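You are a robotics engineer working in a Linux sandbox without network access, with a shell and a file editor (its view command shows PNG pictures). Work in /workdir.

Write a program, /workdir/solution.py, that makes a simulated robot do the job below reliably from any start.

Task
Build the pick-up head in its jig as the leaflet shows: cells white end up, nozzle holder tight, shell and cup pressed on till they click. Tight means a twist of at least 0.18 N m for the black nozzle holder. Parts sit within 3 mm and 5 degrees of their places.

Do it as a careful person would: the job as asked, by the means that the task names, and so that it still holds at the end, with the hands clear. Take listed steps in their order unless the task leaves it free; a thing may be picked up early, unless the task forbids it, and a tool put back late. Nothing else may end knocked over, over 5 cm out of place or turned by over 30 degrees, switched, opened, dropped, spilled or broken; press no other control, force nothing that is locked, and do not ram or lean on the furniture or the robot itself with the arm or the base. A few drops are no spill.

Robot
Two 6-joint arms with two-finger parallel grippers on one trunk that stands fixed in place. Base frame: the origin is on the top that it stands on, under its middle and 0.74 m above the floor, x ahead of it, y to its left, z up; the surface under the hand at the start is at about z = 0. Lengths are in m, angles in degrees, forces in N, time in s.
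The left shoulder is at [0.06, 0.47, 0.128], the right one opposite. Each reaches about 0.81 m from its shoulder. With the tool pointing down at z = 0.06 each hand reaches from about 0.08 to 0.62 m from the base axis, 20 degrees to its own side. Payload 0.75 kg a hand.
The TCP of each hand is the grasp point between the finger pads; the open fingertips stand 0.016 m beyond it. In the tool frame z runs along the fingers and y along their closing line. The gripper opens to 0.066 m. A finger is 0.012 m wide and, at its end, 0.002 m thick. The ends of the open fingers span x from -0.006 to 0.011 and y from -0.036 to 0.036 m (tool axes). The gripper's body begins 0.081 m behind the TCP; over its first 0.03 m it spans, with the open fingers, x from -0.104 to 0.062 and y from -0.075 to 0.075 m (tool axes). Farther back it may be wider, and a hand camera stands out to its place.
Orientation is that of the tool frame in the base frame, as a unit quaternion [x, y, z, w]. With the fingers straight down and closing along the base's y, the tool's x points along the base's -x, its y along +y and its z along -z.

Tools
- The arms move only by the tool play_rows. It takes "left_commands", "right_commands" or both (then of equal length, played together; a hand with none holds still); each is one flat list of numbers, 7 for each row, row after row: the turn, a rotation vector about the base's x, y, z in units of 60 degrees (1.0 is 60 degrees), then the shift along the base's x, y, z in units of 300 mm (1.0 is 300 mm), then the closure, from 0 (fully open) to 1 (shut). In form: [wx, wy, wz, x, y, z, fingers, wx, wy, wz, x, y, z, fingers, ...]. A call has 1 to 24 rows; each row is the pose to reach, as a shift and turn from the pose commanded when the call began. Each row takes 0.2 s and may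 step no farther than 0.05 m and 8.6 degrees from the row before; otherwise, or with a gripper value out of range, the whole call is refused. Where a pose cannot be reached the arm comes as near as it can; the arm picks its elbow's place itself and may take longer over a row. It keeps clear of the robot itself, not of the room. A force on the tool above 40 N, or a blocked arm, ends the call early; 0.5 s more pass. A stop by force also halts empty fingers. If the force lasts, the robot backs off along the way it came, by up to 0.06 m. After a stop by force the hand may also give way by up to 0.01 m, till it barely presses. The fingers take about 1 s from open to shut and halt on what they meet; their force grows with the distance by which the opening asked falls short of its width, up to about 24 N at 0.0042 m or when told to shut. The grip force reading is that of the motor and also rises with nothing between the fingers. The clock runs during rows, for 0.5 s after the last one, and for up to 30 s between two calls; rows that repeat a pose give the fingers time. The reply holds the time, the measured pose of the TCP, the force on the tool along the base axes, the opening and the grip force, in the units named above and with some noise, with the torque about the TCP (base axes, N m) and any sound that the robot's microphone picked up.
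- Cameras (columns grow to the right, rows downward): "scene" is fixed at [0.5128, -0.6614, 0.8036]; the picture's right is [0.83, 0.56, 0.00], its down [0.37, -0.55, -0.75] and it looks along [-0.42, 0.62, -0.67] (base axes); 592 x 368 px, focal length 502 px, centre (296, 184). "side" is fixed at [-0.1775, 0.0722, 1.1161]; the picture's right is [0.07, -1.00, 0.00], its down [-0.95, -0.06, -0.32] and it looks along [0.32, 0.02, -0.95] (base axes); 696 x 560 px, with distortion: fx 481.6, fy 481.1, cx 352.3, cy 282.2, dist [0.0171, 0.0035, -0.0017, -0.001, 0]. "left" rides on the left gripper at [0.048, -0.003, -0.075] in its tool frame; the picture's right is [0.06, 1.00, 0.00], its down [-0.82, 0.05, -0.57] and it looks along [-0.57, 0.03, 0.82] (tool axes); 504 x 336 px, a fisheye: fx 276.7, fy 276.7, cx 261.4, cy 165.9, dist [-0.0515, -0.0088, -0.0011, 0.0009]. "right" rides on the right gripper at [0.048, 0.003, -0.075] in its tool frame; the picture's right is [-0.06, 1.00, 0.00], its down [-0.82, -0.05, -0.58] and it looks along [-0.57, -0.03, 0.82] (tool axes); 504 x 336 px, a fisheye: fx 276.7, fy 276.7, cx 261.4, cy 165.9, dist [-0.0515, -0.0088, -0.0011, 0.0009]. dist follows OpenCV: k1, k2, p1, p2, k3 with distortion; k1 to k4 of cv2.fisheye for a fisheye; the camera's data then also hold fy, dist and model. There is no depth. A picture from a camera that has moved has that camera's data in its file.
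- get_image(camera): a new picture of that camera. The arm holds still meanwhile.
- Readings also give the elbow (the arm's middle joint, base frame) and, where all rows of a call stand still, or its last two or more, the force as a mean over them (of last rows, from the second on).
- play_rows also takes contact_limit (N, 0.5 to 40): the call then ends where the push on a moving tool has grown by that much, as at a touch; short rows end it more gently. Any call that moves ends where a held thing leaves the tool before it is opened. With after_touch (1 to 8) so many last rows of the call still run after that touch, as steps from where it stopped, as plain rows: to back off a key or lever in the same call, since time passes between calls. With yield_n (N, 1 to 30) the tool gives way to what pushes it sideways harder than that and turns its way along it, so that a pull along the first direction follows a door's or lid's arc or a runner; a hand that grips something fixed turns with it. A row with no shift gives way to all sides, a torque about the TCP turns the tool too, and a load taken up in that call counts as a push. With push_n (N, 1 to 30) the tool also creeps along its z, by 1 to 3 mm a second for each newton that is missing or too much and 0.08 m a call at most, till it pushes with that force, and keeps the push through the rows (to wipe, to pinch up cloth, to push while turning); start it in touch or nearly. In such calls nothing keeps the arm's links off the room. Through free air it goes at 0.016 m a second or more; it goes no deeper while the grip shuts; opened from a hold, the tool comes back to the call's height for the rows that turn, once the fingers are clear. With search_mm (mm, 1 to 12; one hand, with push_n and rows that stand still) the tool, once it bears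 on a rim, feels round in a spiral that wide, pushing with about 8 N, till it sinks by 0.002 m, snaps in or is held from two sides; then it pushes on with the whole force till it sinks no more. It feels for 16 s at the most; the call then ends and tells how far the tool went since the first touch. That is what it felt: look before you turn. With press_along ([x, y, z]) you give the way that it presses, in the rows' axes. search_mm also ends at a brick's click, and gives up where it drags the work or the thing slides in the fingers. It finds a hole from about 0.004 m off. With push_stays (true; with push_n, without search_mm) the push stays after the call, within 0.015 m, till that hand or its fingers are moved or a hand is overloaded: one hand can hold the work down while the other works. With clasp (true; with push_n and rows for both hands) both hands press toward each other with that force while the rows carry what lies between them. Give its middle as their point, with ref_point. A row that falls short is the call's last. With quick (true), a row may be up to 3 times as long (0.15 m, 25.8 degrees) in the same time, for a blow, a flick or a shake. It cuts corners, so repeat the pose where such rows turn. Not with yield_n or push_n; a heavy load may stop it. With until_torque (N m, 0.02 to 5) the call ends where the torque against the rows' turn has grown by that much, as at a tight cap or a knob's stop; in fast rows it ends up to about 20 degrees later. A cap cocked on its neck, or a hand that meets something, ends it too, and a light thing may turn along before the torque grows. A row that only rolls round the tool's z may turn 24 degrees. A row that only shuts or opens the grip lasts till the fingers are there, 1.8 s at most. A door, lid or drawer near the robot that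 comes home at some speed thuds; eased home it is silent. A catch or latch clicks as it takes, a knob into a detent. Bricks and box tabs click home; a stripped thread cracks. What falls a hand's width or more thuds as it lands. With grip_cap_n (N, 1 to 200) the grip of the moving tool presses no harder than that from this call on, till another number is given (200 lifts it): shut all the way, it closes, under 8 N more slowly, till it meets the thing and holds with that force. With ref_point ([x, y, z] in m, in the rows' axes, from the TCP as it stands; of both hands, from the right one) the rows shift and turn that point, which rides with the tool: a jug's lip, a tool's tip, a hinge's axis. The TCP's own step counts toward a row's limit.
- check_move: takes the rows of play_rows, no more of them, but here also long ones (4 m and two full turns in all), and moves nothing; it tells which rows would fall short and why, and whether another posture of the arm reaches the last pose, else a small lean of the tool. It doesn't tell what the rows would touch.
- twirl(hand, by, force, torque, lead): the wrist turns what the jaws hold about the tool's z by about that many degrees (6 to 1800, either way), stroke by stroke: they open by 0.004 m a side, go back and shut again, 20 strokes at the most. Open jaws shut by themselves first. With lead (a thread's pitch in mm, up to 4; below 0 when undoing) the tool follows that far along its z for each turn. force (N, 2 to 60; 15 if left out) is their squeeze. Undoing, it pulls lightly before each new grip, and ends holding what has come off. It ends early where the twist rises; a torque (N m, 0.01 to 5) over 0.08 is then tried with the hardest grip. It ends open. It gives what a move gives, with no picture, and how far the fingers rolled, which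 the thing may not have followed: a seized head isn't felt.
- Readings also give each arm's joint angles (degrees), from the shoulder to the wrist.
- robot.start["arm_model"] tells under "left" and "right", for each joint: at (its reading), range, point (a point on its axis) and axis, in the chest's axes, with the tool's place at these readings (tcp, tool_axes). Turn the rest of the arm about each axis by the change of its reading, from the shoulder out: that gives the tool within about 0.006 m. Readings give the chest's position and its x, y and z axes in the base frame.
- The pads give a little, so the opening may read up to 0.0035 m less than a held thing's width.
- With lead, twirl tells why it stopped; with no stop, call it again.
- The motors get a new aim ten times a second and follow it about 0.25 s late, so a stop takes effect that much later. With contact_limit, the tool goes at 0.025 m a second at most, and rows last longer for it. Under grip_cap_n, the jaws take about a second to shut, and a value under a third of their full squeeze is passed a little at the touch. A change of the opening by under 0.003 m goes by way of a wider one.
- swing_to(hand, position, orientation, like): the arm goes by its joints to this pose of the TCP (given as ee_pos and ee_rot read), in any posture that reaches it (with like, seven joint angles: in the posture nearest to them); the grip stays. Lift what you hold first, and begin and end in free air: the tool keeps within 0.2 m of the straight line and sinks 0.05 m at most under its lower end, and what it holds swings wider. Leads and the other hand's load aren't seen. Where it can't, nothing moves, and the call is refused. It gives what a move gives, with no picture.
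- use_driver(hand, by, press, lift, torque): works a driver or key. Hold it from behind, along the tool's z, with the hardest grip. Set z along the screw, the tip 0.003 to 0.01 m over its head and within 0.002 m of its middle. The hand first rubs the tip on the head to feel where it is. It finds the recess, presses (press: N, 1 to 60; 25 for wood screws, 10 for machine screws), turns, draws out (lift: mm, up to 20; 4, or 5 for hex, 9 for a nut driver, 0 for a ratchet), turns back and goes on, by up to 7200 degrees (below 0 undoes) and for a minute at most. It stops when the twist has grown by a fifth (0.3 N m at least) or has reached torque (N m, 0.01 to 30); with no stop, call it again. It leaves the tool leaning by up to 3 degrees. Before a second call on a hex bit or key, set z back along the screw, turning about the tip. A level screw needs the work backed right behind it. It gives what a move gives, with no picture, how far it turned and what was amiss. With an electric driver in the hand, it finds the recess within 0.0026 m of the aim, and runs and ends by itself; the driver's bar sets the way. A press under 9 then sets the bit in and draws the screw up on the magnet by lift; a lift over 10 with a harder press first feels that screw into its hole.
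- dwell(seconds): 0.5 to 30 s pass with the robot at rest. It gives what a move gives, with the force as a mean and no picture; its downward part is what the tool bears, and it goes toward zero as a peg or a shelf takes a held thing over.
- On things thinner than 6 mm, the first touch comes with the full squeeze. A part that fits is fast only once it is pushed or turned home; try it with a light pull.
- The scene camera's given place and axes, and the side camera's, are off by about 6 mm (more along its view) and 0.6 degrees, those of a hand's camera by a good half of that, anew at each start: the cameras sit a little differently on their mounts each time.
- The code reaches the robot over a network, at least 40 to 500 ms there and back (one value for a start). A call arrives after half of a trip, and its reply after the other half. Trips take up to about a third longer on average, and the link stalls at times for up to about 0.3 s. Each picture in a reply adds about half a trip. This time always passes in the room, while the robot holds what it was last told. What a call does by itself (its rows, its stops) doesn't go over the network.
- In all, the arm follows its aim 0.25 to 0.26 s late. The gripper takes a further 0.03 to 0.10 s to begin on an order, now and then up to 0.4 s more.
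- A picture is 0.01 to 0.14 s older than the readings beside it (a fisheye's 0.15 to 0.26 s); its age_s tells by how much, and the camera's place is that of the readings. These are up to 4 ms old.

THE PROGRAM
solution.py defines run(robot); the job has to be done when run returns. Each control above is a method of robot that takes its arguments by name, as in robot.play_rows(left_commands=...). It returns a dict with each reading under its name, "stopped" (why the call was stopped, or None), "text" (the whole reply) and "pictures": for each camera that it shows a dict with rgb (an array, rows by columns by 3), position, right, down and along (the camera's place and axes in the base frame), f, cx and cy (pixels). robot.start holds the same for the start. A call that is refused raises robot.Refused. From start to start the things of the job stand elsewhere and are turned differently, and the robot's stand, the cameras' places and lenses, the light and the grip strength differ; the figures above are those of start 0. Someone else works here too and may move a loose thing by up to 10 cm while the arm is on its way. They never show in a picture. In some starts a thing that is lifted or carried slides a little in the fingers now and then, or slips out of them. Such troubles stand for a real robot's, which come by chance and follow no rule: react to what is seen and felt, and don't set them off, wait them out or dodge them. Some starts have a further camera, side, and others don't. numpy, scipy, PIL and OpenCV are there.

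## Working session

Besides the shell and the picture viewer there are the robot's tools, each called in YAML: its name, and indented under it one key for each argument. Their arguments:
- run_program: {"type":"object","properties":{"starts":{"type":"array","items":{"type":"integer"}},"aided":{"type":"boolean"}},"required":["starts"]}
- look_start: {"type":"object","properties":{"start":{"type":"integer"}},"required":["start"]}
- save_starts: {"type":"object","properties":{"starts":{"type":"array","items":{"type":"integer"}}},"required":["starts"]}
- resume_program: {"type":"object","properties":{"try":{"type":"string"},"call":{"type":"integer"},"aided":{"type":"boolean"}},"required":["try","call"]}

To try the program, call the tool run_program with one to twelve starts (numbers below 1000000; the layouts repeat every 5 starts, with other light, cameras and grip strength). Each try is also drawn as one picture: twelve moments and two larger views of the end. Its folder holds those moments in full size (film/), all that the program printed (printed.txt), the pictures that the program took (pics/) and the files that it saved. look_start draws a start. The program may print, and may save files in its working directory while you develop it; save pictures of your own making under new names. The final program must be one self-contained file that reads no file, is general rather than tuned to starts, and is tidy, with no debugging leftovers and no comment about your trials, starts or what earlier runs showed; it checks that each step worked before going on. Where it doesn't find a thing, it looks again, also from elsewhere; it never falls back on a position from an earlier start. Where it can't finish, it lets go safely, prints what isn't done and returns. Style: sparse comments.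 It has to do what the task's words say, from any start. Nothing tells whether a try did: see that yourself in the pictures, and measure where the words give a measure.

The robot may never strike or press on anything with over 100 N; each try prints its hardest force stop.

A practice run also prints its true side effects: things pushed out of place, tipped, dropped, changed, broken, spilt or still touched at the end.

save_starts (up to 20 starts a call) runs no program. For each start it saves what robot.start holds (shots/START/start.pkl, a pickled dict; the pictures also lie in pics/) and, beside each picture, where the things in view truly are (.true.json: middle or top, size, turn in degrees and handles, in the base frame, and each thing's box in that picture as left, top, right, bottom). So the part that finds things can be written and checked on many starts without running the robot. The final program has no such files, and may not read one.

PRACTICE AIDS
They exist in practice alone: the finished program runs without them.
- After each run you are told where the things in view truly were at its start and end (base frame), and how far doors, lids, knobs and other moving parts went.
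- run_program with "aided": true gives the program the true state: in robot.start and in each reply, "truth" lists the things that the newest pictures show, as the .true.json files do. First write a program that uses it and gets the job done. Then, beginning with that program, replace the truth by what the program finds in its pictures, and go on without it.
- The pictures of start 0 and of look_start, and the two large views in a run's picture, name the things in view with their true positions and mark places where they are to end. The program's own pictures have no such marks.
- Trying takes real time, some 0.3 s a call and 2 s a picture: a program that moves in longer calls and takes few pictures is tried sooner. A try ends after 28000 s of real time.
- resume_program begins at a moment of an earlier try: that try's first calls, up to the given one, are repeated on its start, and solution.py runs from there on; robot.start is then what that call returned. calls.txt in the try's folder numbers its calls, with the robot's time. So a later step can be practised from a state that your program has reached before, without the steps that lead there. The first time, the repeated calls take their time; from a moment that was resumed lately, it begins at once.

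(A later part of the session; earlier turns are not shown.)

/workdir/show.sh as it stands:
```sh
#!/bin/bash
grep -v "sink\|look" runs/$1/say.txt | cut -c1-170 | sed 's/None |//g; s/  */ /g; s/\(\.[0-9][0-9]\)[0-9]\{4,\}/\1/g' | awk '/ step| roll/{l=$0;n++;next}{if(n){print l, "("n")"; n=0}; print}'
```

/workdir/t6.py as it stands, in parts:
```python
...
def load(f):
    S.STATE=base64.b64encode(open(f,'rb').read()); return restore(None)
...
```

run_program:
  starts: [7,17,4,19,3,13,0,1,5,2]
  aided: true

```text
start 7: the program ran to its end; ended at 1066 s after 721 calls; force stops 0; side effects: none; picture: runs/046_start7/film.png
truly, at the start (base frame, m): purple cell middle [0.003, 0.338, 0.029], turned 93.0 degrees; purple cell middle [0.005, 0.293, 0.029], turned 93.0 degrees; small air pump middle [0.007, 0.248, 0.03], turned 93.0 degrees; yellow filter middle [0.009, 0.203, 0.016], turned 93.0 degrees; green seal ring middle [0.033, -0.097, 0.015], turned 63.0 degrees; white shell middle [0.104, 0.336, 0.035], turned -98.0 degrees; black nozzle holder middle [0.173, 0.001, 0.026], turned 103.0 degrees; red suction cup middle [0.131, -0.231, 0.009], turned 115.0 degrees; leaflet middle [0.439, -0.53, 0.133], turned -90.0 degrees; white sample box right lid wing middle [0.201, -0.499, 0.002], turned to 0.0 degrees (shut 90.0, open 0.0); white sample box right back ear middle [0.212, -0.6, 0.002], turned to 0.0 degrees (shut 90.0, open 0.0); white sample box right side middle [0.212, -0.702, 0.002], turned to -0.0 degrees (shut 90.0, open 0.0); white sample box lid middle [0.1, -0.502, 0.002], turned to -0.0 degrees (shut 90.0, open 0.0); white sample box lid flap middle [0.1, -0.41, 0.002], turned to 0.0 degrees (shut 90.0, open 0.0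); leaflet middle [0.369, 0.106, 0.133], turned -92.0 degrees; white sample box back wall middle [0.1, -0.599, 0.002], turned to -0.0 degrees (shut 90.0, open 0.0)
truly, at the end (base frame, m): purple cell middle [0.15, 0.08, 0.039], turned 146.0 degrees; purple cell middle [0.15, 0.099, 0.039], turned 121.0 degrees; small air pump middle [0.131, 0.09, 0.04], turned 0.0 degrees; yellow filter middle [0.14, 0.09, 0.088], turned 107.0 degrees; green seal ring middle [0.14, 0.09, 0.079], turned -33.0 degrees; white shell middle [0.14, 0.09, 0.055], turned -90.0 degrees; black nozzle holder middle [0.14, 0.09, 0.107], turned 95.0 degrees; red suction cup middle [0.14, 0.09, 0.134], turned 124.0 degrees; leaflet middle [0.439, -0.53, 0.133], turned -90.0 degrees; white sample box right lid wing middle [0.201, -0.499, 0.002], turned to 0.0 degrees (shut 90.0, open 0.0); white sample box lid flap middle [0.1, -0.41, 0.002], turned to 0.0 degrees (shut 90.0, open 0.0); leaflet middle [0.369, 0.106, 0.133], turned -92.0 degrees; white sample box lid middle [0.1, -0.502, 0.002], turned to -0.0 degrees (shut 90.0, open 0.0); white sample box right back ear middle [0.212, -0.6, 0.002], turned to 0.0 degrees (shut 90.0, open 0.0); parts block middle [0.006, 0.269, 0.007], turned -87.0 degrees; white sample box back wall middle [0.1, -0.599, 0.002], turned to -0.0 degrees (shut 90.0, open 0.0)
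truly, parts that move: white sample box right lid wing turns from 90 (shut) to 0 (open) degrees: 0 at the start, 0 to 0 on the way, 0 at the end; white sample box right back ear turns from 90 (shut) to 0 (open) degrees: 0 at the start, 0 to 0 on the way, 0 at the end; white sample box right side turns from 90 (shut) to 0 (open) degrees: -0 at the start, -0 to -0 on the way, -0 at the end; white sample box lid turns from 90 (shut) to 0 (open) degrees: -0 at the start, -0 to -0 on the way, -0 at the end; white sample box lid flap turns from 90 (shut) to 0 (open) degrees: 0 at the start, 0 to 0 on the way, 0 at the end; white sample box back wall turns from 90 (shut) to 0 (open) degrees: -0 at the start, -0 to -0 on the way, -0 at the end; white sample box left back ear turns from 90 (shut) to 0 (open) degrees: 0 at the start, 0 to 0 on the way, 0 at the end
The pick-up head is built.

start 17: the program ran to its end; ended at 1191 s after 738 calls; force stops 0; side effects: none; picture: runs/046_start17/film.png
truly, at the start (base frame, m): purple cell middle [0.003, 0.338, 0.029], turned 93.0 degrees; purple cell middle [0.005, 0.293, 0.029], turned 93.0 degrees; small air pump middle [0.007, 0.248, 0.03], turned 93.0 degrees; yellow filter middle [0.009, 0.203, 0.016], turned 93.0 degrees; green seal ring middle [0.033, -0.097, 0.015], turned 63.0 degrees; white shell middle [0.104, 0.336, 0.035], turned -98.0 degrees; black nozzle holder middle [0.173, 0.001, 0.026], turned 103.0 degrees; red suction cup middle [0.131, -0.231, 0.009], turned 115.0 degrees; leaflet middle [0.439, -0.53, 0.133], turned -90.0 degrees; white sample box right lid wing middle [0.201, -0.499, 0.002], turned to 0.0 degrees (shut 90.0, open 0.0); white sample box right back ear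 middle [0.212, -0.6, 0.002], turned to 0.0 degrees (shut 90.0, open 0.0); white sample box right side middle [0.212, -0.702, 0.002], turned to -0.0 degrees (shut 90.0, open 0.0); white sample box lid middle [0.1, -0.502, 0.002], turned to -0.0 degrees (shut 90.0, open 0.0); white sample box lid flap middle [0.1, -0.41, 0.002], turned to 0.0 degrees (shut 90.0, open 0.0); white sample box back wall middle [0.1, -0.599, 0.002], turned to -0.0 degrees (shut 90.0, open 0.0); leaflet middle [0.369, 0.106, 0.133], turned -92.0 degrees
truly, at the end (base frame, m): purple cell middle [0.15, 0.08, 0.039], turned 100.0 degrees; purple cell middle [0.15, 0.099, 0.039], turned 119.0 degrees; small air pump middle [0.131, 0.09, 0.04], turned 169.0 degrees; yellow filter middle [0.14, 0.089, 0.088], turned 111.0 degrees; green seal ring middle [0.14, 0.09, 0.079], turned -31.0 degrees; white shell middle [0.14, 0.09, 0.055], turned -90.0 degrees; black nozzle holder middle [0.14, 0.09, 0.107], turned 94.0 degrees; red suction cup middle [0.14, 0.09, 0.134], turned 123.0 degrees; leaflet middle [0.439, -0.53, 0.133], turned -90.0 degrees; white sample box right lid wing middle [0.201, -0.499, 0.002], turned to 0.0 degrees (shut 90.0, open 0.0); white sample box lid flap middle [0.1, -0.41, 0.002], turned to 0.0 degrees (shut 90.0, open 0.0); leaflet middle [0.369, 0.106, 0.133], turned -92.0 degrees; white sample box lid middle [0.1, -0.502, 0.002], turned to -0.0 degrees (shut 90.0, open 0.0); white sample box right back ear middle [0.212, -0.6, 0.002], turned to 0.0 degrees (shut 90.0, open 0.0); parts block middle [0.006, 0.27, 0.007], turned -87.0 degrees; white sample box back wall middle [0.1, -0.599, 0.002], turned to -0.0 degrees (shut 90.0, open 0.0)
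truly, parts that move: white sample box right lid wing turns from 90 (shut) to 0 (open) degrees: 0 at the start, 0 to 0 on the way, 0 at the end; white sample box right back ear turns from 90 (shut) to 0 (open) degrees: 0 at the start, 0 to 0 on the way, 0 at the end; white sample box right side turns from 90 (shut) to 0 (open) degrees: -0 at the start, -0 to -0 on the way, -0 at the end; white sample box lid turns from 90 (shut) to 0 (open) degrees: -0 at the start, -0 to -0 on the way, -0 at the end; white sample box lid flap turns from 90 (shut) to 0 (open) degrees: 0 at the start, 0 to 0 on the way, 0 at the end; white sample box back wall turns from 90 (shut) to 0 (open) degrees: -0 at the start, -0 to -0 on the way, -0 at the end
The pick-up head is built.

start 4: the program ran to its end; ended at 1189 s after 848 calls; force stops 0; side effects: none; picture: runs/046_start4/film.png
truly, at the start (base frame, m): purple cell middle [0.104, -0.301, 0.029], turned -119.0 degrees; purple cell middle [0.126, -0.261, 0.029], turned -119.0 degrees; small air pump middle [0.148, -0.222, 0.03], turned -119.0 degrees; yellow filter middle [0.17, -0.183, 0.016], turned -119.0 degrees; green seal ring middle [0.055, 0.095, 0.015], turned -58.0 degrees; white shell middle [0.018, -0.308, 0.035], turned 97.0 degrees; black nozzle holder middle [0.098, -0.034, 0.026], turned -129.0 degrees; red suction cup middle [-0.036, 0.131, 0.009], turned -98.0 degrees; parts block middle [0.137, -0.242, 0.007], turned 61.0 degrees; white sample box left lid wing middle [0.152, 0.449, 0.002], turned to 0.0 degrees (shut 90.0, open 0.0); white sample box left back ear middle [0.162, 0.55, 0.002], turned to 0.0 degrees (shut 90.0, open 0.0); white sample box left side middle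 [0.162, 0.652, 0.002], turned to 0.0 degrees (shut 90.0, open 0.0); white sample box lid middle [0.05, 0.452, 0.002], turned to -0.0 degrees (shut 90.0, open 0.0); white sample box lid flap middle [0.05, 0.36, 0.002], turned to 0.0 degrees (shut 90.0, open 0.0); white sample box left front ear middle [0.162, 0.754, 0.002], turned to -0.0 degrees (shut 90.0, open 0.0)
truly, at the end (base frame, m): purple cell middle [0.0, -0.13, 0.039], turned -126.0 degrees; purple cell middle [0.0, -0.149, 0.039], turned -68.0 degrees; small air pump middle [0.019, -0.14, 0.04], turned 24.0 degrees; yellow filter middle [0.01, -0.14, 0.088], turned -108.0 degrees; green seal ring middle [0.01, -0.139, 0.079], turned -53.0 degrees; white shell middle [0.01, -0.14, 0.055], turned 90.0 degrees; black nozzle holder middle [0.01, -0.14, 0.107], turned -98.0 degrees; red suction cup middle [0.01, -0.14, 0.134], turned -90.0 degrees; white sample box left lid wing middle [0.152, 0.449, 0.002], turned to 0.0 degrees (shut 90.0, open 0.0); parts block middle [0.137, -0.242, 0.007], turned 61.0 degrees; white sample box left back ear middle [0.162, 0.55, 0.002], turned to 0.0 degrees (shut 90.0, open 0.0); white sample box lid flap middle [0.05, 0.36, 0.002], turned to 0.0 degrees (shut 90.0, open 0.0); white sample box lid middle [0.05, 0.452, 0.002], turned to -0.0 degrees (shut 90.0, open 0.0); white sample box back wall middle [0.05, 0.549, 0.002], turned to -0.0 degrees (shut 90.0, open 0.0); white sample box left side middle [0.162, 0.652, 0.002], turned to 0.0 degrees (shut 90.0, open 0.0); white sample box right lid wing middle [-0.051, 0.449, 0.002], turned to 0.0 degrees (shut 90.0, open 0.0)
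truly, parts that move: white sample box left lid wing turns from 90 (shut) to 0 (open) degrees: 0 at the start, 0 to 0 on the way, 0 at the end; white sample box left back ear turns from 90 (shut) to 0 (open) degrees: 0 at the start, 0 to 0 on the way, 0 at the end; white sample box left side turns from 90 (shut) to 0 (open) degrees: 0 at the start, 0 to 0 on the way, 0 at the end; white sample box lid turns from 90 (shut) to 0 (open) degrees: -0 at the start, -0 to -0 on the way, -0 at the end; white sample box lid flap turns from 90 (shut) to 0 (open) degrees: 0 at the start, 0 to 0 on the way, 0 at the end; white sample box left front ear turns from 90 (shut) to 0 (open) degrees: -0 at the start, -0 to -0 on the way, -0 at the end; white sample box right lid wing turns from 90 (shut) to 0 (open) degrees: 0 at the start, 0 to 0 on the way, 0 at the end; white sample box back wall turns from 90 (shut) to 0 (open) degrees: -0 at the start, -0 to -0 on the way, -0 at the end
The pick-up head is built.

start 19: the program ran to its end; ended at 1295 s after 818 calls; force stops 0; side effects: none; picture: runs/046_start19/film.png
truly, at the start (base frame, m): purple cell middle [0.104, -0.301, 0.029], turned -119.0 degrees; purple cell middle [0.126, -0.261, 0.029], turned -119.0 degrees; small air pump middle [0.148, -0.222, 0.03], turned -119.0 degrees; yellow filter middle [0.17, -0.183, 0.016], turned -119.0 degrees; green seal ring middle [0.055, 0.095, 0.015], turned -58.0 degrees; white shell middle [0.018, -0.308, 0.035], turned 97.0 degrees; black nozzle holder middle [0.098, -0.034, 0.026], turned -129.0 degrees; red suction cup middle [-0.036, 0.131, 0.009], turned -98.0 degrees; parts block middle [0.137, -0.242, 0.007], turned 61.0 degrees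; white sample box left lid wing middle [0.151, 0.449, 0.002], turned to 0.0 degrees (shut 90.0, open 0.0); white sample box left back ear middle [0.162, 0.55, 0.002], turned to 0.0 degrees (shut 90.0, open 0.0); white sample box left side middle [0.162, 0.652, 0.002], turned to 0.0 degrees (shut 90.0, open 0.0); white sample box lid middle [0.05, 0.452, 0.002], turned to -0.0 degrees (shut 90.0, open 0.0); grey end plate middle [0.01, -0.14, 0.018], turned 90.0 degrees; white sample box lid flap middle [0.05, 0.36, 0.002], turned to 0.0 degrees (shut 90.0, open 0.0)
truly, at the end (base frame, m): purple cell middle [0.001, -0.13, 0.039], turned -125.0 degrees; purple cell middle [0.0, -0.149, 0.039], turned -70.0 degrees; small air pump middle [0.019, -0.14, 0.04], turned 31.0 degrees; yellow filter middle [0.01, -0.14, 0.088], turned -106.0 degrees; green seal ring middle [-0.21, -0.01, 0.018], turned 129.0 degrees; white shell middle [0.01, -0.14, 0.055], turned 90.0 degrees; black nozzle holder middle [0.098, -0.034, 0.026], turned -129.0 degrees; red suction cup middle [-0.036, 0.131, 0.009], turned -98.0 degrees; white sample box left lid wing middle [0.151, 0.449, 0.002], turned to 0.0 degrees (shut 90.0, open 0.0); parts block middle [0.139, -0.239, 0.007], turned 61.0 degrees; white sample box left back ear middle [0.162, 0.55, 0.002], turned to 0.0 degrees (shut 90.0, open 0.0); white sample box lid flap middle [0.05, 0.36, 0.002], turned to 0.0 degrees (shut 90.0, open 0.0); white sample box lid middle [0.05, 0.452, 0.002], turned to -0.0 degrees (shut 90.0, open 0.0); white sample box back wall middle [0.05, 0.549, 0.002], turned to -0.0 degrees (shut 90.0, open 0.0); white sample box left side middle [0.162, 0.652, 0.002], turned to 0.0 degrees (shut 90.0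, open 0.0); white sample box right lid wing middle [-0.051, 0.449, 0.002], turned to 0.0 degrees (shut 90.0, open 0.0)
truly, parts that move: white sample box left lid wing turns from 90 (shut) to 0 (open) degrees: 0 at the start, 0 to 0 on the way, 0 at the end; white sample box left back ear turns from 90 (shut) to 0 (open) degrees: 0 at the start, 0 to 0 on the way, 0 at the end; white sample box left side turns from 90 (shut) to 0 (open) degrees: 0 at the start, 0 to 0 on the way, 0 at the end; white sample box lid turns from 90 (shut) to 0 (open) degrees: -0 at the start, -0 to -0 on the way, -0 at the end; white sample box lid flap turns from 90 (shut) to 0 (open) degrees: 0 at the start, 0 to 0 on the way, 0 at the end; white sample box left front ear turns from 90 (shut) to 0 (open) degrees: -0 at the start, -0 to -0 on the way, -0 at the end; white sample box right lid wing turns from 90 (shut) to 0 (open) degrees: 0 at the start, 0 to 0 on the way, 0 at the end; white sample box back wall turns from 90 (shut) to 0 (open) degrees: -0 at the start, -0 to -0 on the way, -0 at the end
Fitting the seal ring: the seal ring is not between the fingers.
Fitting the seal ring: the seal ring is nowhere to be seen.
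Fitting the seal ring: the seal ring is nowhere to be seen.
Fitting the seal ring: the seal ring is nowhere to be seen.
Fitting the seal ring: the seal ring is nowhere to be seen.
Fitting the seal ring: the seal ring is nowhere to be seen.
Fitting the seal ring: the seal ring is nowhere to be seen.
Fitting the seal ring: the seal ring is nowhere to be seen.
Fitting the seal ring: the seal ring is nowhere to be seen.
Gave up: the seal ring could not be fitted. Not fitted: seal ring, nozzle holder, cup.

start 3: the program ran to its end; ended at 1328 s after 802 calls; force stops 0; side effects: none; picture: runs/046_start3/film.png
truly, at the start (base frame, m): purple cell middle [0.009, 0.309, 0.029], turned 102.0 degrees; purple cell middle [0.018, 0.265, 0.029], turned 102.0 degrees; small air pump middle [0.027, 0.221, 0.03], turned 102.0 degrees; yellow filter middle [0.036, 0.177, 0.016], turned 102.0 degrees; green seal ring middle [0.027, -0.118, 0.015], turned 68.0 degrees; white shell middle [0.248, 0.142, 0.035], turned -74.0 degrees; black nozzle holder middle [0.144, -0.174, 0.026], turned 117.0 degrees; red suction cup middle [0.189, -0.29, 0.009], turned 115.0 degrees; leaflet middle [0.389, -0.58, 0.133], turned -90.0 degrees; leaflet middle [0.392, 0.15, 0.133], turned -89.0 degrees; white sample box right lid wing middle [0.151, -0.549, 0.002], turned to 0.0 degrees (shut 90.0, open 0.0); white sample box right back ear middle [0.162, -0.65, 0.002], turned to 0.0 degrees (shut 90.0, open 0.0); white sample box lid middle [0.05, -0.552, 0.002], turned to -0.0 degrees (shut 90.0, open 0.0); white sample box back wall middle [0.05, -0.649, 0.002], turned to -0.0 degrees (shut 90.0, open 0.0)
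truly, at the end (base frame, m): purple cell middle [0.1, 0.03, 0.039], turned -33.0 degrees; purple cell middle [0.1, 0.05, 0.039], turned 103.0 degrees; small air pump middle [0.081, 0.039, 0.04], turned -133.0 degrees; yellow filter middle [0.09, 0.039, 0.088], turned 118.0 degrees; green seal ring middle [0.09, 0.04, 0.079], turned 60.0 degrees; white shell middle [0.09, 0.04, 0.055], turned -90.0 degrees; black nozzle holder middle [0.09, 0.04, 0.107], turned 126.0 degrees; red suction cup middle [0.09, 0.04, 0.134], turned 144.0 degrees; leaflet middle [0.389, -0.58, 0.133], turned -90.0 degrees; leaflet middle [0.392, 0.15, 0.133], turned -89.0 degrees; white sample box right lid wing middle [0.151, -0.549, 0.002], turned to 0.0 degrees (shut 90.0, open 0.0); white sample box lid middle [0.05, -0.552, 0.002], turned to -0.0 degrees (shut 90.0, open 0.0); parts block middle [0.023, 0.241, 0.007], turned -78.0 degrees; white sample box right back ear middle [0.162, -0.65, 0.002], turned to 0.0 degrees (shut 90.0, open 0.0); white sample box back wall middle [0.05, -0.649, 0.002], turned to -0.0 degrees (shut 90.0, open 0.0)
truly, parts that move: white sample box right lid wing turns from 90 (shut) to 0 (open) degrees: 0 at the start, 0 to 0 on the way, 0 at the end; white sample box right back ear turns from 90 (shut) to 0 (open) degrees: 0 at the start, 0 to 0 on the way, 0 at the end; white sample box lid turns from 90 (shut) to 0 (open) degrees: -0 at the start, -0 to -0 on the way, -0 at the end; white sample box back wall turns from 90 (shut) to 0 (open) degrees: -0 at the start, -0 to -0 on the way, -0 at the end; white sample box right side turns from 90 (shut) to 0 (open) degrees: -0 at the start, -0 to -0 on the way, -0 at the end; white sample box left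 lid wing turns from 90 (shut) to 0 (open) degrees: 0 at the start, 0 to 0 on the way, 0 at the end
The pick-up head is built.

start 13: the program ran to its end; ended at 1211 s after 831 calls; force stops 0; side effects: none; picture: runs/046_start13/film.png
truly, at the start (base frame, m): purple cell middle [0.009, 0.309, 0.029], turned 102.0 degrees; purple cell middle [0.018, 0.265, 0.029], turned 102.0 degrees; small air pump middle [0.027, 0.221, 0.03], turned 102.0 degrees; yellow filter middle [0.036, 0.177, 0.016], turned 102.0 degrees; green seal ring middle [0.027, -0.118, 0.015], turned 68.0 degrees; white shell middle [0.248, 0.142, 0.035], turned -74.0 degrees; black nozzle holder middle [0.144, -0.174, 0.026], turned 117.0 degrees; red suction cup middle [0.189, -0.29, 0.009], turned 115.0 degrees; leaflet middle [0.389, -0.58, 0.133], turned -90.0 degrees; leaflet middle [0.392, 0.15, 0.133], turned -89.0 degrees; white sample box right lid wing middle [0.151, -0.549, 0.002], turned to 0.0 degrees (shut 90.0, open 0.0); white sample box right back ear middle [0.162, -0.65, 0.002], turned to 0.0 degrees (shut 90.0, open 0.0); white sample box lid middle [0.05, -0.552, 0.002], turned to -0.0 degrees (shut 90.0, open 0.0); parts block middle [0.023, 0.243, 0.007], turned -78.0 degrees; white sample box back wall middle [0.05, -0.649, 0.002], turned to -0.0 degrees (shut 90.0, open 0.0)
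truly, at the end (base frame, m): purple cell middle [0.099, 0.03, 0.039], turned -32.0 degrees; purple cell middle [0.1, 0.049, 0.039], turned 101.0 degrees; small air pump middle [0.08, 0.04, 0.04], turned -130.0 degrees; yellow filter middle [0.09, 0.039, 0.088], turned 122.0 degrees; green seal ring middle [0.09, 0.039, 0.079], turned 59.0 degrees; white shell middle [0.09, 0.04, 0.055], turned -91.0 degrees; black nozzle holder middle [0.09, 0.04, 0.107], turned 120.0 degrees; red suction cup middle [0.09, 0.04, 0.134], turned 145.0 degrees; leaflet middle [0.389, -0.58, 0.133], turned -90.0 degrees; leaflet middle [0.392, 0.15, 0.133], turned -89.0 degrees; white sample box right lid wing middle [0.151, -0.549, 0.002], turned to 0.0 degrees (shut 90.0, open 0.0); white sample box lid middle [0.05, -0.552, 0.002], turned to -0.0 degrees (shut 90.0, open 0.0); white sample box right back ear middle [0.162, -0.65, 0.002], turned to 0.0 degrees (shut 90.0, open 0.0); parts block middle [0.022, 0.24, 0.007], turned -78.0 degrees; white sample box back wall middle [0.05, -0.649, 0.002], turned to -0.0 degrees (shut 90.0, open 0.0)
truly, parts that move: white sample box right lid wing turns from 90 (shut) to 0 (open) degrees: 0 at the start, 0 to 0 on the way, 0 at the end; white sample box right back ear turns from 90 (shut) to 0 (open) degrees: 0 at the start, 0 to 0 on the way, 0 at the end; white sample box lid turns from 90 (shut) to 0 (open) degrees: -0 at the start, -0 to -0 on the way, -0 at the end; white sample box back wall turns from 90 (shut) to 0 (open) degrees: -0 at the start, -0 to -0 on the way, -0 at the end; white sample box right side turns from 90 (shut) to 0 (open) degrees: -0 at the start, -0 to -0 on the way, -0 at the end; white sample box left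 lid wing turns from 90 (shut) to 0 (open) degrees: 0 at the start, 0 to 0 on the way, 0 at the end
The pick-up head is built.

start 0: the program ran to its end; ended at 1270 s after 868 calls; force stops 0; side effects: none; picture: runs/046_start0/film.png
truly, at the start (base frame, m): purple cell middle [0.015, 0.256, 0.029], turned 103.0 degrees; purple cell middle [0.026, 0.212, 0.029], turned 103.0 degrees; small air pump middle [0.036, 0.168, 0.03], turned 103.0 degrees; yellow filter middle [0.046, 0.124, 0.016], turned 103.0 degrees; green seal ring middle [0.171, -0.023, 0.015], turned 82.0 degrees; white shell middle [0.164, 0.212, 0.035], turned -95.0 degrees; black nozzle holder middle [0.117, -0.131, 0.026], turned 128.0 degrees; red suction cup middle [0.211, -0.146, 0.009], turned 115.0 degrees; leaflet middle [0.439, -0.53, 0.133], turned -90.0 degrees; white sample box right lid wing middle [0.201, -0.499, 0.002], turned to 0.0 degrees (shut 90.0, open 0.0); white sample box right back ear middle [0.212, -0.6, 0.002], turned to 0.0 degrees (shut 90.0, open 0.0); white sample box right side middle [0.212, -0.702, 0.002], turned to -0.0 degrees (shut 90.0, open 0.0); white sample box lid middle [0.1, -0.502, 0.002], turned to -0.0 degrees (shut 90.0, open 0.0); white sample box lid flap middle [0.1, -0.41, 0.002], turned to 0.0 degrees (shut 90.0, open 0.0); white sample box back wall middle [0.1, -0.599, 0.002], turned to -0.0 degrees (shut 90.0, open 0.0); grey end plate middle [0.14, 0.09, 0.018], turned -90.0 degrees
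truly, at the end (base frame, m): purple cell middle [0.15, 0.08, 0.039], turned 128.0 degrees; purple cell middle [0.15, 0.099, 0.039], turned 121.0 degrees; small air pump middle [0.131, 0.09, 0.04], turned 170.0 degrees; yellow filter middle [0.14, 0.09, 0.088], turned 120.0 degrees; green seal ring middle [0.141, 0.09, 0.079], turned 87.0 degrees; white shell middle [0.14, 0.09, 0.055], turned -92.0 degrees; black nozzle holder middle [0.14, 0.09, 0.107], turned 115.0 degrees; red suction cup middle [0.14, 0.09, 0.134], turned 121.0 degrees; leaflet middle [0.439, -0.53, 0.133], turned -90.0 degrees; white sample box right lid wing middle [0.201, -0.499, 0.002], turned to 0.0 degrees (shut 90.0, open 0.0); white sample box lid flap middle [0.1, -0.41, 0.002], turned to 0.0 degrees (shut 90.0, open 0.0); white sample box lid middle [0.1, -0.502, 0.002], turned to -0.0 degrees (shut 90.0, open 0.0); white sample box right back ear middle [0.212, -0.6, 0.002], turned to 0.0 degrees (shut 90.0, open 0.0); white sample box back wall middle [0.1, -0.599, 0.002], turned to -0.0 degrees (shut 90.0, open 0.0); leaflet middle [0.425, -0.046, 0.133], turned -83.0 degrees; parts block middle [0.031, 0.191, 0.007], turned -77.0 degrees
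truly, parts that move: white sample box right lid wing turns from 90 (shut) to 0 (open) degrees: 0 at the start, 0 to 0 on the way, 0 at the end; white sample box right back ear turns from 90 (shut) to 0 (open) degrees: 0 at the start, 0 to 0 on the way, 0 at the end; white sample box right side turns from 90 (shut) to 0 (open) degrees: -0 at the start, -0 to -0 on the way, -0 at the end; white sample box lid turns from 90 (shut) to 0 (open) degrees: -0 at the start, -0 to -0 on the way, -0 at the end; white sample box lid flap turns from 90 (shut) to 0 (open) degrees: 0 at the start, 0 to 0 on the way, 0 at the end; white sample box back wall turns from 90 (shut) to 0 (open) degrees: -0 at the start, -0 to -0 on the way, -0 at the end
The pick-up head is built.

start 1: the program ran to its end; ended at 1367 s after 852 calls; force stops 0; side effects: none; picture: runs/046_start1/film.png
truly, at the start (base frame, m): purple cell middle [0.064, 0.304, 0.029], turned 87.0 degrees; purple cell middle [0.061, 0.259, 0.029], turned 87.0 degrees; small air pump middle [0.058, 0.214, 0.03], turned 87.0 degrees; yellow filter middle [0.056, 0.169, 0.016], turned 87.0 degrees; green seal ring middle [0.131, -0.076, 0.015], turned 74.0 degrees; white shell middle [0.243, 0.225, 0.035], turned -88.0 degrees; black nozzle holder middle [0.039, -0.076, 0.026], turned 95.0 degrees; red suction cup middle [0.109, -0.152, 0.009], turned 117.0 degrees; leaflet middle [0.389, -0.58, 0.133], turned -90.0 degrees; white sample box right lid wing middle [0.151, -0.549, 0.002], turned to 0.0 degrees (shut 90.0, open 0.0); white sample box right back ear middle [0.162, -0.65, 0.002], turned to 0.0 degrees (shut 90.0, open 0.0); white sample box lid middle [0.05, -0.552, 0.002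], turned to -0.0 degrees (shut 90.0, open 0.0); white sample box back wall middle [0.05, -0.649, 0.002], turned to -0.0 degrees (shut 90.0, open 0.0)
truly, at the end (base frame, m): purple cell middle [0.1, 0.03, 0.039], turned 101.0 degrees; purple cell middle [0.1, 0.049, 0.039], turned 88.0 degrees; small air pump middle [0.081, 0.039, 0.04], turned 147.0 degrees; yellow filter middle [0.09, 0.04, 0.088], turned 98.0 degrees; green seal ring middle [0.091, 0.039, 0.079], turned 68.0 degrees; white shell middle [0.09, 0.04, 0.055], turned -90.0 degrees; black nozzle holder middle [0.09, 0.04, 0.107], turned 96.0 degrees; red suction cup middle [0.09, 0.04, 0.134], turned 126.0 degrees; leaflet middle [0.389, -0.58, 0.133], turned -90.0 degrees; white sample box right lid wing middle [0.151, -0.549, 0.002], turned to 0.0 degrees (shut 90.0, open 0.0); parts block middle [0.06, 0.236, 0.007], turned -93.0 degrees; leaflet middle [0.313, -0.055, 0.133], turned -100.0 degrees; white sample box lid middle [0.05, -0.552, 0.002], turned to -0.0 degrees (shut 90.0, open 0.0); white sample box right back ear middle [0.162, -0.65, 0.002], turned to 0.0 degrees (shut 90.0, open 0.0); seal rest middle [0.126, -0.077, 0.008], turned -106.0 degrees
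truly, parts that move: white sample box right lid wing turns from 90 (shut) to 0 (open) degrees: 0 at the start, 0 to 0 on the way, 0 at the end; white sample box right back ear turns from 90 (shut) to 0 (open) degrees: 0 at the start, 0 to 0 on the way, 0 at the end; white sample box lid turns from 90 (shut) to 0 (open) degrees: -0 at the start, -0 to -0 on the way, -0 at the end; white sample box back wall turns from 90 (shut) to 0 (open) degrees: -0 at the start, -0 to -0 on the way, -0 at the end; white sample box right side turns from 90 (shut) to 0 (open) degrees: -0 at the start, -0 to -0 on the way, -0 at the end; white sample box left lid wing turns from 90 (shut) to 0 (open) degrees: 0 at the start, 0 to 0 on the way, 0 at the end
The pick-up head is built.

start 5: the program ran to its end; ended at 1020 s after 646 calls; force stops 0; side effects: none; picture: runs/046_start5/film.png
truly, at the start (base frame, m): purple cell middle [0.015, 0.256, 0.029], turned 103.0 degrees; purple cell middle [0.026, 0.212, 0.029], turned 103.0 degrees; small air pump middle [0.036, 0.168, 0.03], turned 103.0 degrees; yellow filter middle [0.046, 0.124, 0.016], turned 103.0 degrees; green seal ring middle [0.171, -0.023, 0.015], turned 82.0 degrees; white shell middle [0.164, 0.212, 0.035], turned -95.0 degrees; black nozzle holder middle [0.117, -0.131, 0.026], turned 128.0 degrees; red suction cup middle [0.211, -0.146, 0.009], turned 115.0 degrees; leaflet middle [0.439, -0.53, 0.133], turned -90.0 degrees; white sample box right lid wing middle [0.201, -0.499, 0.002], turned to 0.0 degrees (shut 90.0, open 0.0); white sample box right back ear middle [0.212, -0.6, 0.002], turned to 0.0 degrees (shut 90.0, open 0.0); white sample box right side middle [0.212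, -0.702, 0.002], turned to -0.0 degrees (shut 90.0, open 0.0); white sample box lid middle [0.1, -0.502, 0.002], turned to -0.0 degrees (shut 90.0, open 0.0); white sample box back wall middle [0.1, -0.599, 0.002], turned to -0.0 degrees (shut 90.0, open 0.0); white sample box middle [0.1, -0.702, 0.002], turned 0.0 degrees; white sample box right front ear middle [0.212, -0.804, 0.002], turned to -0.0 degrees (shut 90.0, open 0.0)
truly, at the end (base frame, m): purple cell middle [0.149, 0.08, 0.039], turned 125.0 degrees; purple cell middle [0.149, 0.099, 0.039], turned 121.0 degrees; small air pump middle [0.13, 0.089, 0.04], turned 180.0 degrees; green seal ring middle [0.14, 0.09, 0.079], turned 84.0 degrees; white shell middle [0.14, 0.09, 0.055], turned -90.0 degrees; black nozzle holder middle [0.14, 0.09, 0.107], turned 119.0 degrees; red suction cup middle [0.14, 0.09, 0.134], turned 131.0 degrees; leaflet middle [0.439, -0.53, 0.133], turned -90.0 degrees; white sample box right lid wing middle [0.201, -0.499, 0.002], turned to 0.0 degrees (shut 90.0, open 0.0); white sample box lid flap middle [0.1, -0.41, 0.002], turned to 0.0 degrees (shut 90.0, open 0.0); white sample box lid middle [0.1, -0.502, 0.002], turned to -0.0 degrees (shut 90.0, open 0.0); white sample box right back ear middle [0.212, -0.6, 0.002], turned to 0.0 degrees (shut 90.0, open 0.0); white sample box back wall middle [0.1, -0.599, 0.002], turned to -0.0 degrees (shut 90.0, open 0.0); leaflet middle [0.425, -0.046, 0.133], turned -83.0 degrees; parts block middle [0.031, 0.192, 0.007], turned -77.0 degrees; white sample box left lid wing middle [-0.001, -0.499, 0.002], turned to 0.0 degrees (shut 90.0, open 0.0)
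truly, parts that move: white sample box right lid wing turns from 90 (shut) to 0 (open) degrees: 0 at the start, 0 to 0 on the way, 0 at the end; white sample box right back ear turns from 90 (shut) to 0 (open) degrees: 0 at the start, 0 to 0 on the way, 0 at the end; white sample box right side turns from 90 (shut) to 0 (open) degrees: -0 at the start, -0 to -0 on the way, -0 at the end; white sample box lid turns from 90 (shut) to 0 (open) degrees: -0 at the start, -0 to -0 on the way, -0 at the end; white sample box back wall turns from 90 (shut) to 0 (open) degrees: -0 at the start, -0 to -0 on the way, -0 at the end; white sample box right front ear turns from 90 (shut) to 0 (open) degrees: -0 at the start, -0 to -0 on the way, -0 at the end; white sample box left lid wing turns from 90 (shut) to 0 (open) degrees: 0 at the start, 0 to 0 on the way, 0 at the end; white sample box lid flap turns from 90 (shut) to 0 (open) degrees: 0 at the start, 0 to 0 on the way, 0 at the end
The pick-up head is built.

start 2: the program ran to its end; ended at 1029 s after 690 calls; force stops 0; side effects: none; picture: runs/046_start2/film.png
truly, at the start (base frame, m): purple cell middle [0.003, 0.338, 0.029], turned 93.0 degrees; purple cell middle [0.005, 0.293, 0.029], turned 93.0 degrees; small air pump middle [0.007, 0.248, 0.03], turned 93.0 degrees; yellow filter middle [0.009, 0.203, 0.016], turned 93.0 degrees; green seal ring middle [0.033, -0.097, 0.015], turned 63.0 degrees; white shell middle [0.104, 0.336, 0.035], turned -98.0 degrees; black nozzle holder middle [0.173, 0.001, 0.026], turned 103.0 degrees; red suction cup middle [0.131, -0.231, 0.009], turned 115.0 degrees; leaflet middle [0.439, -0.53, 0.133], turned -90.0 degrees; white sample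 box right lid wing middle [0.201, -0.499, 0.002], turned to 0.0 degrees (shut 90.0, open 0.0); white sample box right back ear middle [0.212, -0.6, 0.002], turned to 0.0 degrees (shut 90.0, open 0.0); white sample box right side middle [0.212, -0.702, 0.002], turned to -0.0 degrees (shut 90.0, open 0.0); white sample box lid middle [0.1, -0.502, 0.002], turned to -0.0 degrees (shut 90.0, open 0.0); white sample box lid flap middle [0.1, -0.41, 0.002], turned to 0.0 degrees (shut 90.0, open 0.0); white sample box back wall middle [0.1, -0.599, 0.002], turned to -0.0 degrees (shut 90.0, open 0.0); white sample box middle [0.1, -0.702, 0.002], turned 0.0 degrees
truly, at the end (base frame, m): purple cell middle [0.15, 0.08, 0.039], turned 148.0 degrees; purple cell middle [0.15, 0.099, 0.039], turned 121.0 degrees; small air pump middle [0.131, 0.09, 0.04], turned 169.0 degrees; yellow filter middle [0.14, 0.09, 0.088], turned 114.0 degrees; green seal ring middle [0.14, 0.089, 0.079], turned -27.0 degrees; white shell middle [0.14, 0.09, 0.055], turned -90.0 degrees; black nozzle holder middle [0.14, 0.09, 0.107], turned 94.0 degrees; red suction cup middle [0.14, 0.09, 0.134], turned 123.0 degrees; leaflet middle [0.439, -0.53, 0.133], turned -90.0 degrees; white sample box right lid wing middle [0.201, -0.499, 0.002], turned to 0.0 degrees (shut 90.0, open 0.0); white sample box lid flap middle [0.1, -0.41, 0.002], turned to 0.0 degrees (shut 90.0, open 0.0); leaflet middle [0.369, 0.106, 0.133], turned -92.0 degrees; white sample box lid middle [0.1, -0.502, 0.002], turned to -0.0 degrees (shut 90.0, open 0.0); white sample box right back ear middle [0.212, -0.6, 0.002], turned to 0.0 degrees (shut 90.0, open 0.0); parts block middle [0.006, 0.27, 0.007], turned -87.0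 degrees; white sample box back wall middle [0.1, -0.599, 0.002], turned to -0.0 degrees (shut 90.0, open 0.0)
truly, parts that move: white sample box right lid wing turns from 90 (shut) to 0 (open) degrees: 0 at the start, 0 to 0 on the way, 0 at the end; white sample box right back ear turns from 90 (shut) to 0 (open) degrees: 0 at the start, 0 to 0 on the way, 0 at the end; white sample box right side turns from 90 (shut) to 0 (open) degrees: -0 at the start, -0 to -0 on the way, -0 at the end; white sample box lid turns from 90 (shut) to 0 (open) degrees: -0 at the start, -0 to -0 on the way, -0 at the end; white sample box lid flap turns from 90 (shut) to 0 (open) degrees: 0 at the start, 0 to 0 on the way, 0 at the end; white sample box back wall turns from 90 (shut) to 0 (open) degrees: -0 at the start, -0 to -0 on the way, -0 at the end
The pick-up head is built.
```

```bash
cd /workdir; ./show.sh 046_start19 | awk '/checkpoint 5/{p=1} p' | grep -v route | head -24; cat t24.py; python3 - <<'E'
import pickle
st,log=pickle.load(open('runs/046_start5/log.pkl','rb'))
for i,(n,k,o) in enumerate(log):
    for t in o.get('truth',[]):
        if 'filter' in t['name']: last=(i,t['centre'],t['tilt'])
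print(last,len(log))
st,log=pickle.load(open('runs/046_start19/log.pkl','rb'))
for i,(n,k,o) in enumerate(log):
    if 300<i<460:
        x=[l for l in o['text'].split('\n') if l.startswith('heard') or 'left the' in l or 'slip' in l]
        if x or o.get('stopped'): print(i,x,o.get('stopped'))
        if n=='get_image':
          for t in o.get('truth',[]):
            if 'seal r' in t['name'] and 'ring' in t['name']: print(i,t['centre'],t['tilt'])
E
```

```text
== checkpoint 5 call 514 t None
pick seal ring right 0.08 lean 0.0 yaw 30.94
 held 0.0058 24.9 [ 4.64 15.2 20.35] [-0.09 -0. ]
insert seal ring 0.01
TROUBLE the seal ring is not between the fingers call 546
 merits [0. 0. 0. 0. 0. 0. 0. 0. 0. 0. 0. 0. 0. 0. 0. 0. 0. 0. 0. 0. 0. 0. 0.]
 result False [([-0.21, -0.01, 0.018], 90)]
 merits [0. 0. 0. 0. 0. 0. 0. 0. 0. 0. 0. 0. 0. 0. 0. 0. 0. 0. 0. 0. 0. 0. 0.]
 result False [([-0.21, -0.01, 0.018], 90)]
 merits [0. 0. 0. 0. 0. 0. 0. 0. 0. 0. 0. 0. 0. 0. 0. 0. 0. 0. 0. 0. 0. 0. 0.]
 merits [0. 0. 0. 0. 0. 0. 0. 0.]
 result False [([-0.21, -0.01, 0.018], 90)]
TROUBLE the seal ring is nowhere to be seen call 585
TROUBLE the seal ring is nowhere to be seen call 617
TROUBLE the seal ring is nowhere to be seen call 649
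TROUBLE the seal ring is nowhere to be seen call 681
TROUBLE the seal ring is nowhere to be seen call 713
TROUBLE the seal ring is nowhere to be seen call 745
TROUBLE the seal ring is nowhere to be seen call 777
TROUBLE the seal ring is nowhere to be seen call 809
import pickle,numpy as np,sys
st,L=pickle.load(open(f'runs/{sys.argv[1]}/log.pkl','rb'))
n=0
for i,l in enumerate(L):
    if l[0]=='get_image':
        n+=1
        if int(sys.argv[2])<=n<=int(sys.argv[3]): print(n,i,[(t['name'][-5:],(np.array(t.get('centre'))*1000).round().astype(int).tolist(),t.get('yaw'),t.get('tilt')) for t in l[2]['truth'] if any(k in t['name'] for k in sys.argv[4:])])
(645, [0.14, 0.09, 0.088], 0) 646
311 [0.055, 0.095, 0.015] 0
326 [0.055, 0.095, 0.015] 0
343 [0.055, 0.095, 0.015] 0
359 [0.055, 0.095, 0.015] 0
379 [0.055, 0.095, 0.015] 0
381 [0.055, 0.095, 0.015] 0
383 [0.055, 0.095, 0.015] 0
387 [0.055, 0.095, 0.015] 0
398 [0.055, 0.095, 0.015] 0
401 [0.055, 0.095, 0.015] 0
403 [0.055, 0.095, 0.015] 0
405 [0.055, 0.095, 0.015] 0
408 [0.055, 0.095, 0.015] 0
426 [0.055, 0.095, 0.015] 0
428 [0.055, 0.095, 0.015] 0
430 [0.055, 0.095, 0.015] 0
435 [0.055, 0.095, 0.015] 0
443 [0.055, 0.095, 0.015] 0
445 [0.055, 0.095, 0.015] 0
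447 [0.055, 0.095, 0.015] 0
449 [0.055, 0.095, 0.015] 0
452 [0.055, 0.095, 0.015] 0
```

```bash
cd /workdir && awk '/checkpoint 5/{p=1} p' runs/046_start19/say.txt | cut -c1-190 | head -42; python3 - <<'E'
import pickle
st,log=pickle.load(open('runs/046_start19/log.pkl','rb'))
for i,(n,k,o) in enumerate(log):
    if 514<i<550:
        x=[l for l in o['text'].split('\n') if not l.startswith(('left_', 'right_', 'chest', 't:', 'left j', 'right j'))]
        print(i,n,o.get('t'),o.get('right_ee_pos'),o.get('right_opening'),o.get('right_grip_force'),[y for y in x if y][:2] if n!='get_image' else [(t['centre'],t['tilt']) for t in o['truth'] if 'seal ring' in t['name']],o.get('stopped'))
E
```

```text
== checkpoint 5 call 514 t None
pick seal ring right 0.08 lean 0.0 yaw 30.946527638037878
  route 2 [np.float64(32.88), 0.3] 25
 look71 c517 [ 1.12  0.81  0.04  0.15 -0.2   0.03] seal:0.89 nozz:0.95 
  route 1 [0.3] 3
 look72 c519 [-0.33 -0.08 -0.72 -0.04 -0.08  0.07] seal:0.76 nozz:0.84 cup:0.95 
  sink [ 0.85 -4.64 21.96 -0.3  -0.05  0.05] [-0.4  1.8  3.3]
  sink [ 0.83 -3.95  8.79 -0.52 -0.1   0.09] [-0.9 -2.5  1.6]
  sink [ 0.73 -3.95  4.04 -0.88 -0.08  0.09] [ 1.1 -6.1 -0.7]
  sink [ 0.11 -0.15  2.01 -0.08  0.02 -0.  ] [-0.2  0.4  0.4]
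  sink [0.1  0.45 1.87 0.14 0.08 0.  ] [-0.6 -0.3  1.8]
  sink [ 0.1   0.95  1.36  0.29 -0.01  0.01] [0.6 2.9 2.5]
 look73 c527 [-0.12 -0.18  0.12 -0.02 -0.01 -0.08] seal:0.80 nozz:0.92 cup:0.60 
 look74 c529 [ 0.13  0.08  0.13 -0.03  0.03  0.03] seal:0.77 nozz:0.89 cup:0.90 
  sink [-0.6  -1.58 10.6  -0.4   0.12  0.41] [-0.7 12.3 -0.4]
  sink [ 0.27 -0.07  8.82  0.25 -0.07  0.06] [0.1 3.6 0.1]
  sink [ 0.36  0.63  7.48  0.47 -0.01  0.07] [0.2 3.9 1.3]
  sink [ 0.44  0.73  4.05  0.72 -0.06 -0.02] [-0.4  5.6  0.6]
  sink [ 0.35  0.23  3.87  0.61 -0.09 -0.02] [ 0.1 -2.9  0.7]
  sink [-0.26 -1.08  2.21  0.19  0.15 -0.13] [-1.5 -9.8 -0.5]
  sink [ 0.65 -0.88  0.87 -0.11 -0.05 -0.03] [ -0.6 -10.   -0.5]
 look75 c536 [0.03 0.13 0.03 0.04 0.02 0.02] seal:0.77 nozz:0.82 cup:0.82 
  sink [ 0.75 -0.71  6.89 -0.08 -0.02  0.16] [ -0.6 -10.   -0.5]
  sink [ 0.55  0.7   5.15  0.18 -0.08  0.06] [-0.8 -1.9  2.4]
  sink [ 0.64  1.7   3.32  0.43 -0.13  0.07] [0.5 1.5 2.1]
  sink [-0.58 -0.21 -1.33 -0.16  0.32  0.06] [ 0.4 -2.9  1.8]
  sink [-0.58 -0.21  2.67 -0.16  0.32  0.06] [ 0.4 -2.9  1.8]
 held 0.0058 24.9 [ 4.64 15.2  20.35] [-0.09 -0.  ]
 look76 c543 [-0.08 -0.01 -0.06  0.01  0.02  0.04] seal:0.84 nozz:0.86 cup:0.95 held [ 3.81 14.92 20.44] [0.48 0.12]
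insert seal ring 0.01
  route 2 [np.float64(6.03), 0.3] 17
 look77 c545 [ 0.16 -0.33  0.34 -0.11  0.08 -0.11] seal:0.94 jig:0.94 rack:1.00 shel:0.86 filt:0.75 held [ 3.83 14.8  20.57] [0.74 0.15]
TROUBLE the seal ring is not between the fingers call 546
  route 1 [0.3] 3
 look78 c554 [ 0.1  -0.65 -0.22 -0.01  0.04  0.02] jig:0.81 rack:0.98 shel:0.76 nozz:0.91 filt:0.77 
  merits [0. 0. 0. 0. 0. 0. 0. 0. 0. 0. 0. 0. 0. 0. 0. 0. 0. 0. 0. 0. 0. 0. 0.]
 result False [([-0.21, -0.01, 0.018], 90)]
  route 1 [0.3] 13
 look79 c556 [-1.12 -0.07  0.38 -0.05  0.26  0.05] rack:0.96 jig:0.89 shel:0.84 nozz:0.86 filt:0.82 
  merits [0. 0. 0. 0. 0. 0. 0. 0. 0. 0. 0. 0. 0. 0. 0. 0. 0. 0. 0. 0. 0. 0. 0.]
 result False [([-0.21, -0.01, 0.018], 90)]
  route 1 [0.3] 13
515 play_rows 758.5 [0.0603, 0.0956, 0.098] 0.0659 0.1 [] None
516 get_image None None None None [([0.055, 0.095, 0.015], 0)] None
517 play_rows 761.2 [0.0588, 0.0936, 0.0505] 0.0659 0.0 [] None
518 get_image None None None None [([0.055, 0.095, 0.015], 0)] None
519 play_rows 763.4 [0.0588, 0.0943, 0.0373] 0.0659 0.0 [] None
520 play_rows 764.7 [0.0587, 0.0943, 0.0325] 0.0659 0.1 [] None
521 play_rows 766.0 [0.0581, 0.0981, 0.0306] 0.0659 0.2 [] None
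522 play_rows 767.3 [0.0581, 0.0987, 0.0305] 0.0659 0.1 [] None
523 play_rows 768.6 [0.0581, 0.0992, 0.03] 0.0659 0.1 [] None
524 play_rows 770.3 [0.058, 0.0983, 0.0274] 0.0429 0.2 [] None
525 play_rows 772.2 [0.0573, 0.0999, 0.0629] 0.0429 0.1 [] None
526 get_image None None None None [([0.059, 0.089, 0.015], 0)] None
527 play_rows 774.2 [0.0632, 0.0866, 0.0519] 0.0122 0.1 [] None
528 get_image None None None None [([0.059, 0.089, 0.015], 0)] None
529 play_rows 776.1 [0.0641, 0.0881, 0.0502] 0.0122 0.0 [] None
530 play_rows 777.4 [0.0642, 0.0888, 0.0489] 0.0122 0.1 [] None
531 play_rows 778.7 [0.0643, 0.0889, 0.0455] 0.0122 0.1 [] None
532 play_rows 780.0 [0.0642, 0.0884, 0.0453] 0.0122 0.1 [] None
533 play_rows 781.3 [0.0636, 0.0871, 0.0436] 0.0122 0.0 [] None
534 play_rows 782.6 [0.0645, 0.0873, 0.0422] 0.0122 0.0 [] None
535 get_image None None None None [([0.059, 0.089, 0.015], 0)] None
536 play_rows 784.5 [0.0643, 0.0887, 0.0405] 0.0122 0.1 [] None
537 play_rows 785.8 [0.0644, 0.0897, 0.0387] 0.0122 0.0 [] None
538 play_rows 787.1 [0.0632, 0.0878, 0.034] 0.0122 0.0 [] None
539 play_rows 788.5 [0.0632, 0.0882, 0.0337] 0.0118 0.1 [] None
540 play_rows 790.0 [0.0631, 0.0884, 0.0327] 0.0058 24.9 [] None
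541 play_rows 792.3 [0.0631, 0.0892, 0.0577] 0.0058 25.0 [] None
542 get_image None None None None [([0.059, 0.09, 0.04], 0)] None
543 play_rows 798.1 [0.0132, -0.1424, 0.1472] 0.0054 24.7 [] None
544 get_image None None None None [([0.011, -0.143, 0.129], 1)] None
545 play_rows 800.0 [0.0125, -0.1404, 0.1328] 0.0 19.7 [] None
546 dwell 801.7 [0.0125, -0.1407, 0.1324] 0.0 19.3 [] None
547 dwell 803.4 [0.0124, -0.1408, 0.1318] 0.0 19.8 [] None
548 play_rows 804.3 [0.0124, -0.1408, 0.1317] 0.0 19.5 ['stopped in row 1 (right hand): the held thing left the tool; the commanded pose is now the measured one'] stopped in row 1 (right hand): the held thing left the tool; the commanded pose is now the measured one
549 play_rows 805.6 [0.0124, -0.1409, 0.1317] 0.0 19.3 [] None
```

```bash
cd /workdir && python3 - <<'E'
import pickle,cv2,numpy as np
st,log=pickle.load(open('runs/046_start19/log.pkl','rb'))
print(log[539][2]['text'][:900])
ims=[]
for i in (518,528,535,542):
    im=log[i][2]['pictures']['right']['rgb'][:,:,::-1]
    ims.append(cv2.resize(im[90:260,150:380],None,fx=3,fy=3,interpolation=cv2.INTER_CUBIC))
    print([(t['name'],t['centre']) for t in log[i][2]['truth'] if 'seal' in t['name']])
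cv2.imwrite('v/m.png',np.vstack([np.hstack(ims[:2]),np.hstack(ims[2:])]))
E
grep -h -A1 -B3 "held 0.00[0-9]" runs/04[46]_start*/say.txt | grep "^ held" | cut -c1-60 | awk '{print $2,$3,$(NF-2),$(NF-1),$NF}' | head -0; grep -h " held 0.00[0-9]" runs/04[1-6]_start*/say.txt | sed 's/[][]/ /g' | awk '{printf "%s/%s ", $2,$6}'
```

```text
t: 788.5
left_ee_pos: [0.2773, 0.3807, 0.2876]
left_ee_rot: [0.259, 0.966, -0.001, 0.008]
left_wrist_force: [-0.6, 0.8, -0.2]
left_wrist_torque: [0.01, -0.01, 0.03]
left_opening: 0.0659
left_grip_force: 0.1
left_joint angles: [22.3, -23.0, 0.0, 101.5, 0.0, 100.7, -7.7]
left_elbow: [0.0019, 0.4939, 0.428]
right_ee_pos: [0.0632, 0.0882, 0.0337]
right_ee_rot: [-0.248, 0.969, 0.022, -0.009]
right_wrist_force: [0.5, 6.4, 8.2]
right_wrist_torque: [-0.19, 0.13, 0.01]
right_opening: 0.0118
right_grip_force: 0.1
right_joint angles: [89.1, 45.9, 0.0, 55.7, 1.7, 76.2, 59.9]
right_elbow: [0.0639, -0.2129, 0.294]
right joints allow a turn about the tool's z of: [110.0, -170.0]
chest position: [0.0, 0.0, 0.1281]
chest axes: [[1.0, 0.0, 0.0], [0.0, 1.0, 0.0], [0.0, 0.0, 1.0]]
[('green seal ring', [0.055, 0.095, 0.015]), ('seal rest', [0.055, 0.095, 0.008])]
[('green seal ring', [0.059, 0.089, 0.015]), ('seal rest', [0.057, 0.091, 0.008])]
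[('green seal ring', [0.059, 0.089, 0.015]), ('seal rest', [0.057, 0.091, 0.008])]
[('green seal ring', [0.059, 0.09, 0.04]), ('seal rest', [0.058, 0.09, 0.008])]
0.0054/19.39 0.0055/17.93 0.0036/20.44 0.004/19.94 0.0037/20.75 0.0055/20.23 0.0054/16.75 0.0038/19.81 0.0046/17.67 0.0056/16.45 0.0043/17.27 0.0053/21.38 0.004/17.23 0.0046/18.77 0.0055/17.15 0.0055/18.69 0.0055/19.02 0.0055/20.55 0.0054/16.86 0.0054/18.75 0.0058/17.74 0.0058/18.92 0.0058/17.47 0.0058/18.65 0.0058/18.11 0.0058/17.2 0.0058/17.57 0.0058/18.65 0.0055/17.87 0.0055/19.04 0.0056/21.03 0.0057/17.02 0.0057/18.87 0.0057/17.78 0.0057/17.88 0.0057/17.76 0.0057/18.15 0.0057/19.36 0.0057/17.8 0.0057/17.92 0.0057/19.21 0.0055/17.66 0.0054/16.97 0.0055/16.81 0.0056/18.71 0.0058/20.35 0.0054/18.84 0.0056/18.24 0.0057/20.26 0.0055/19.32 0.0056/16.81 
```

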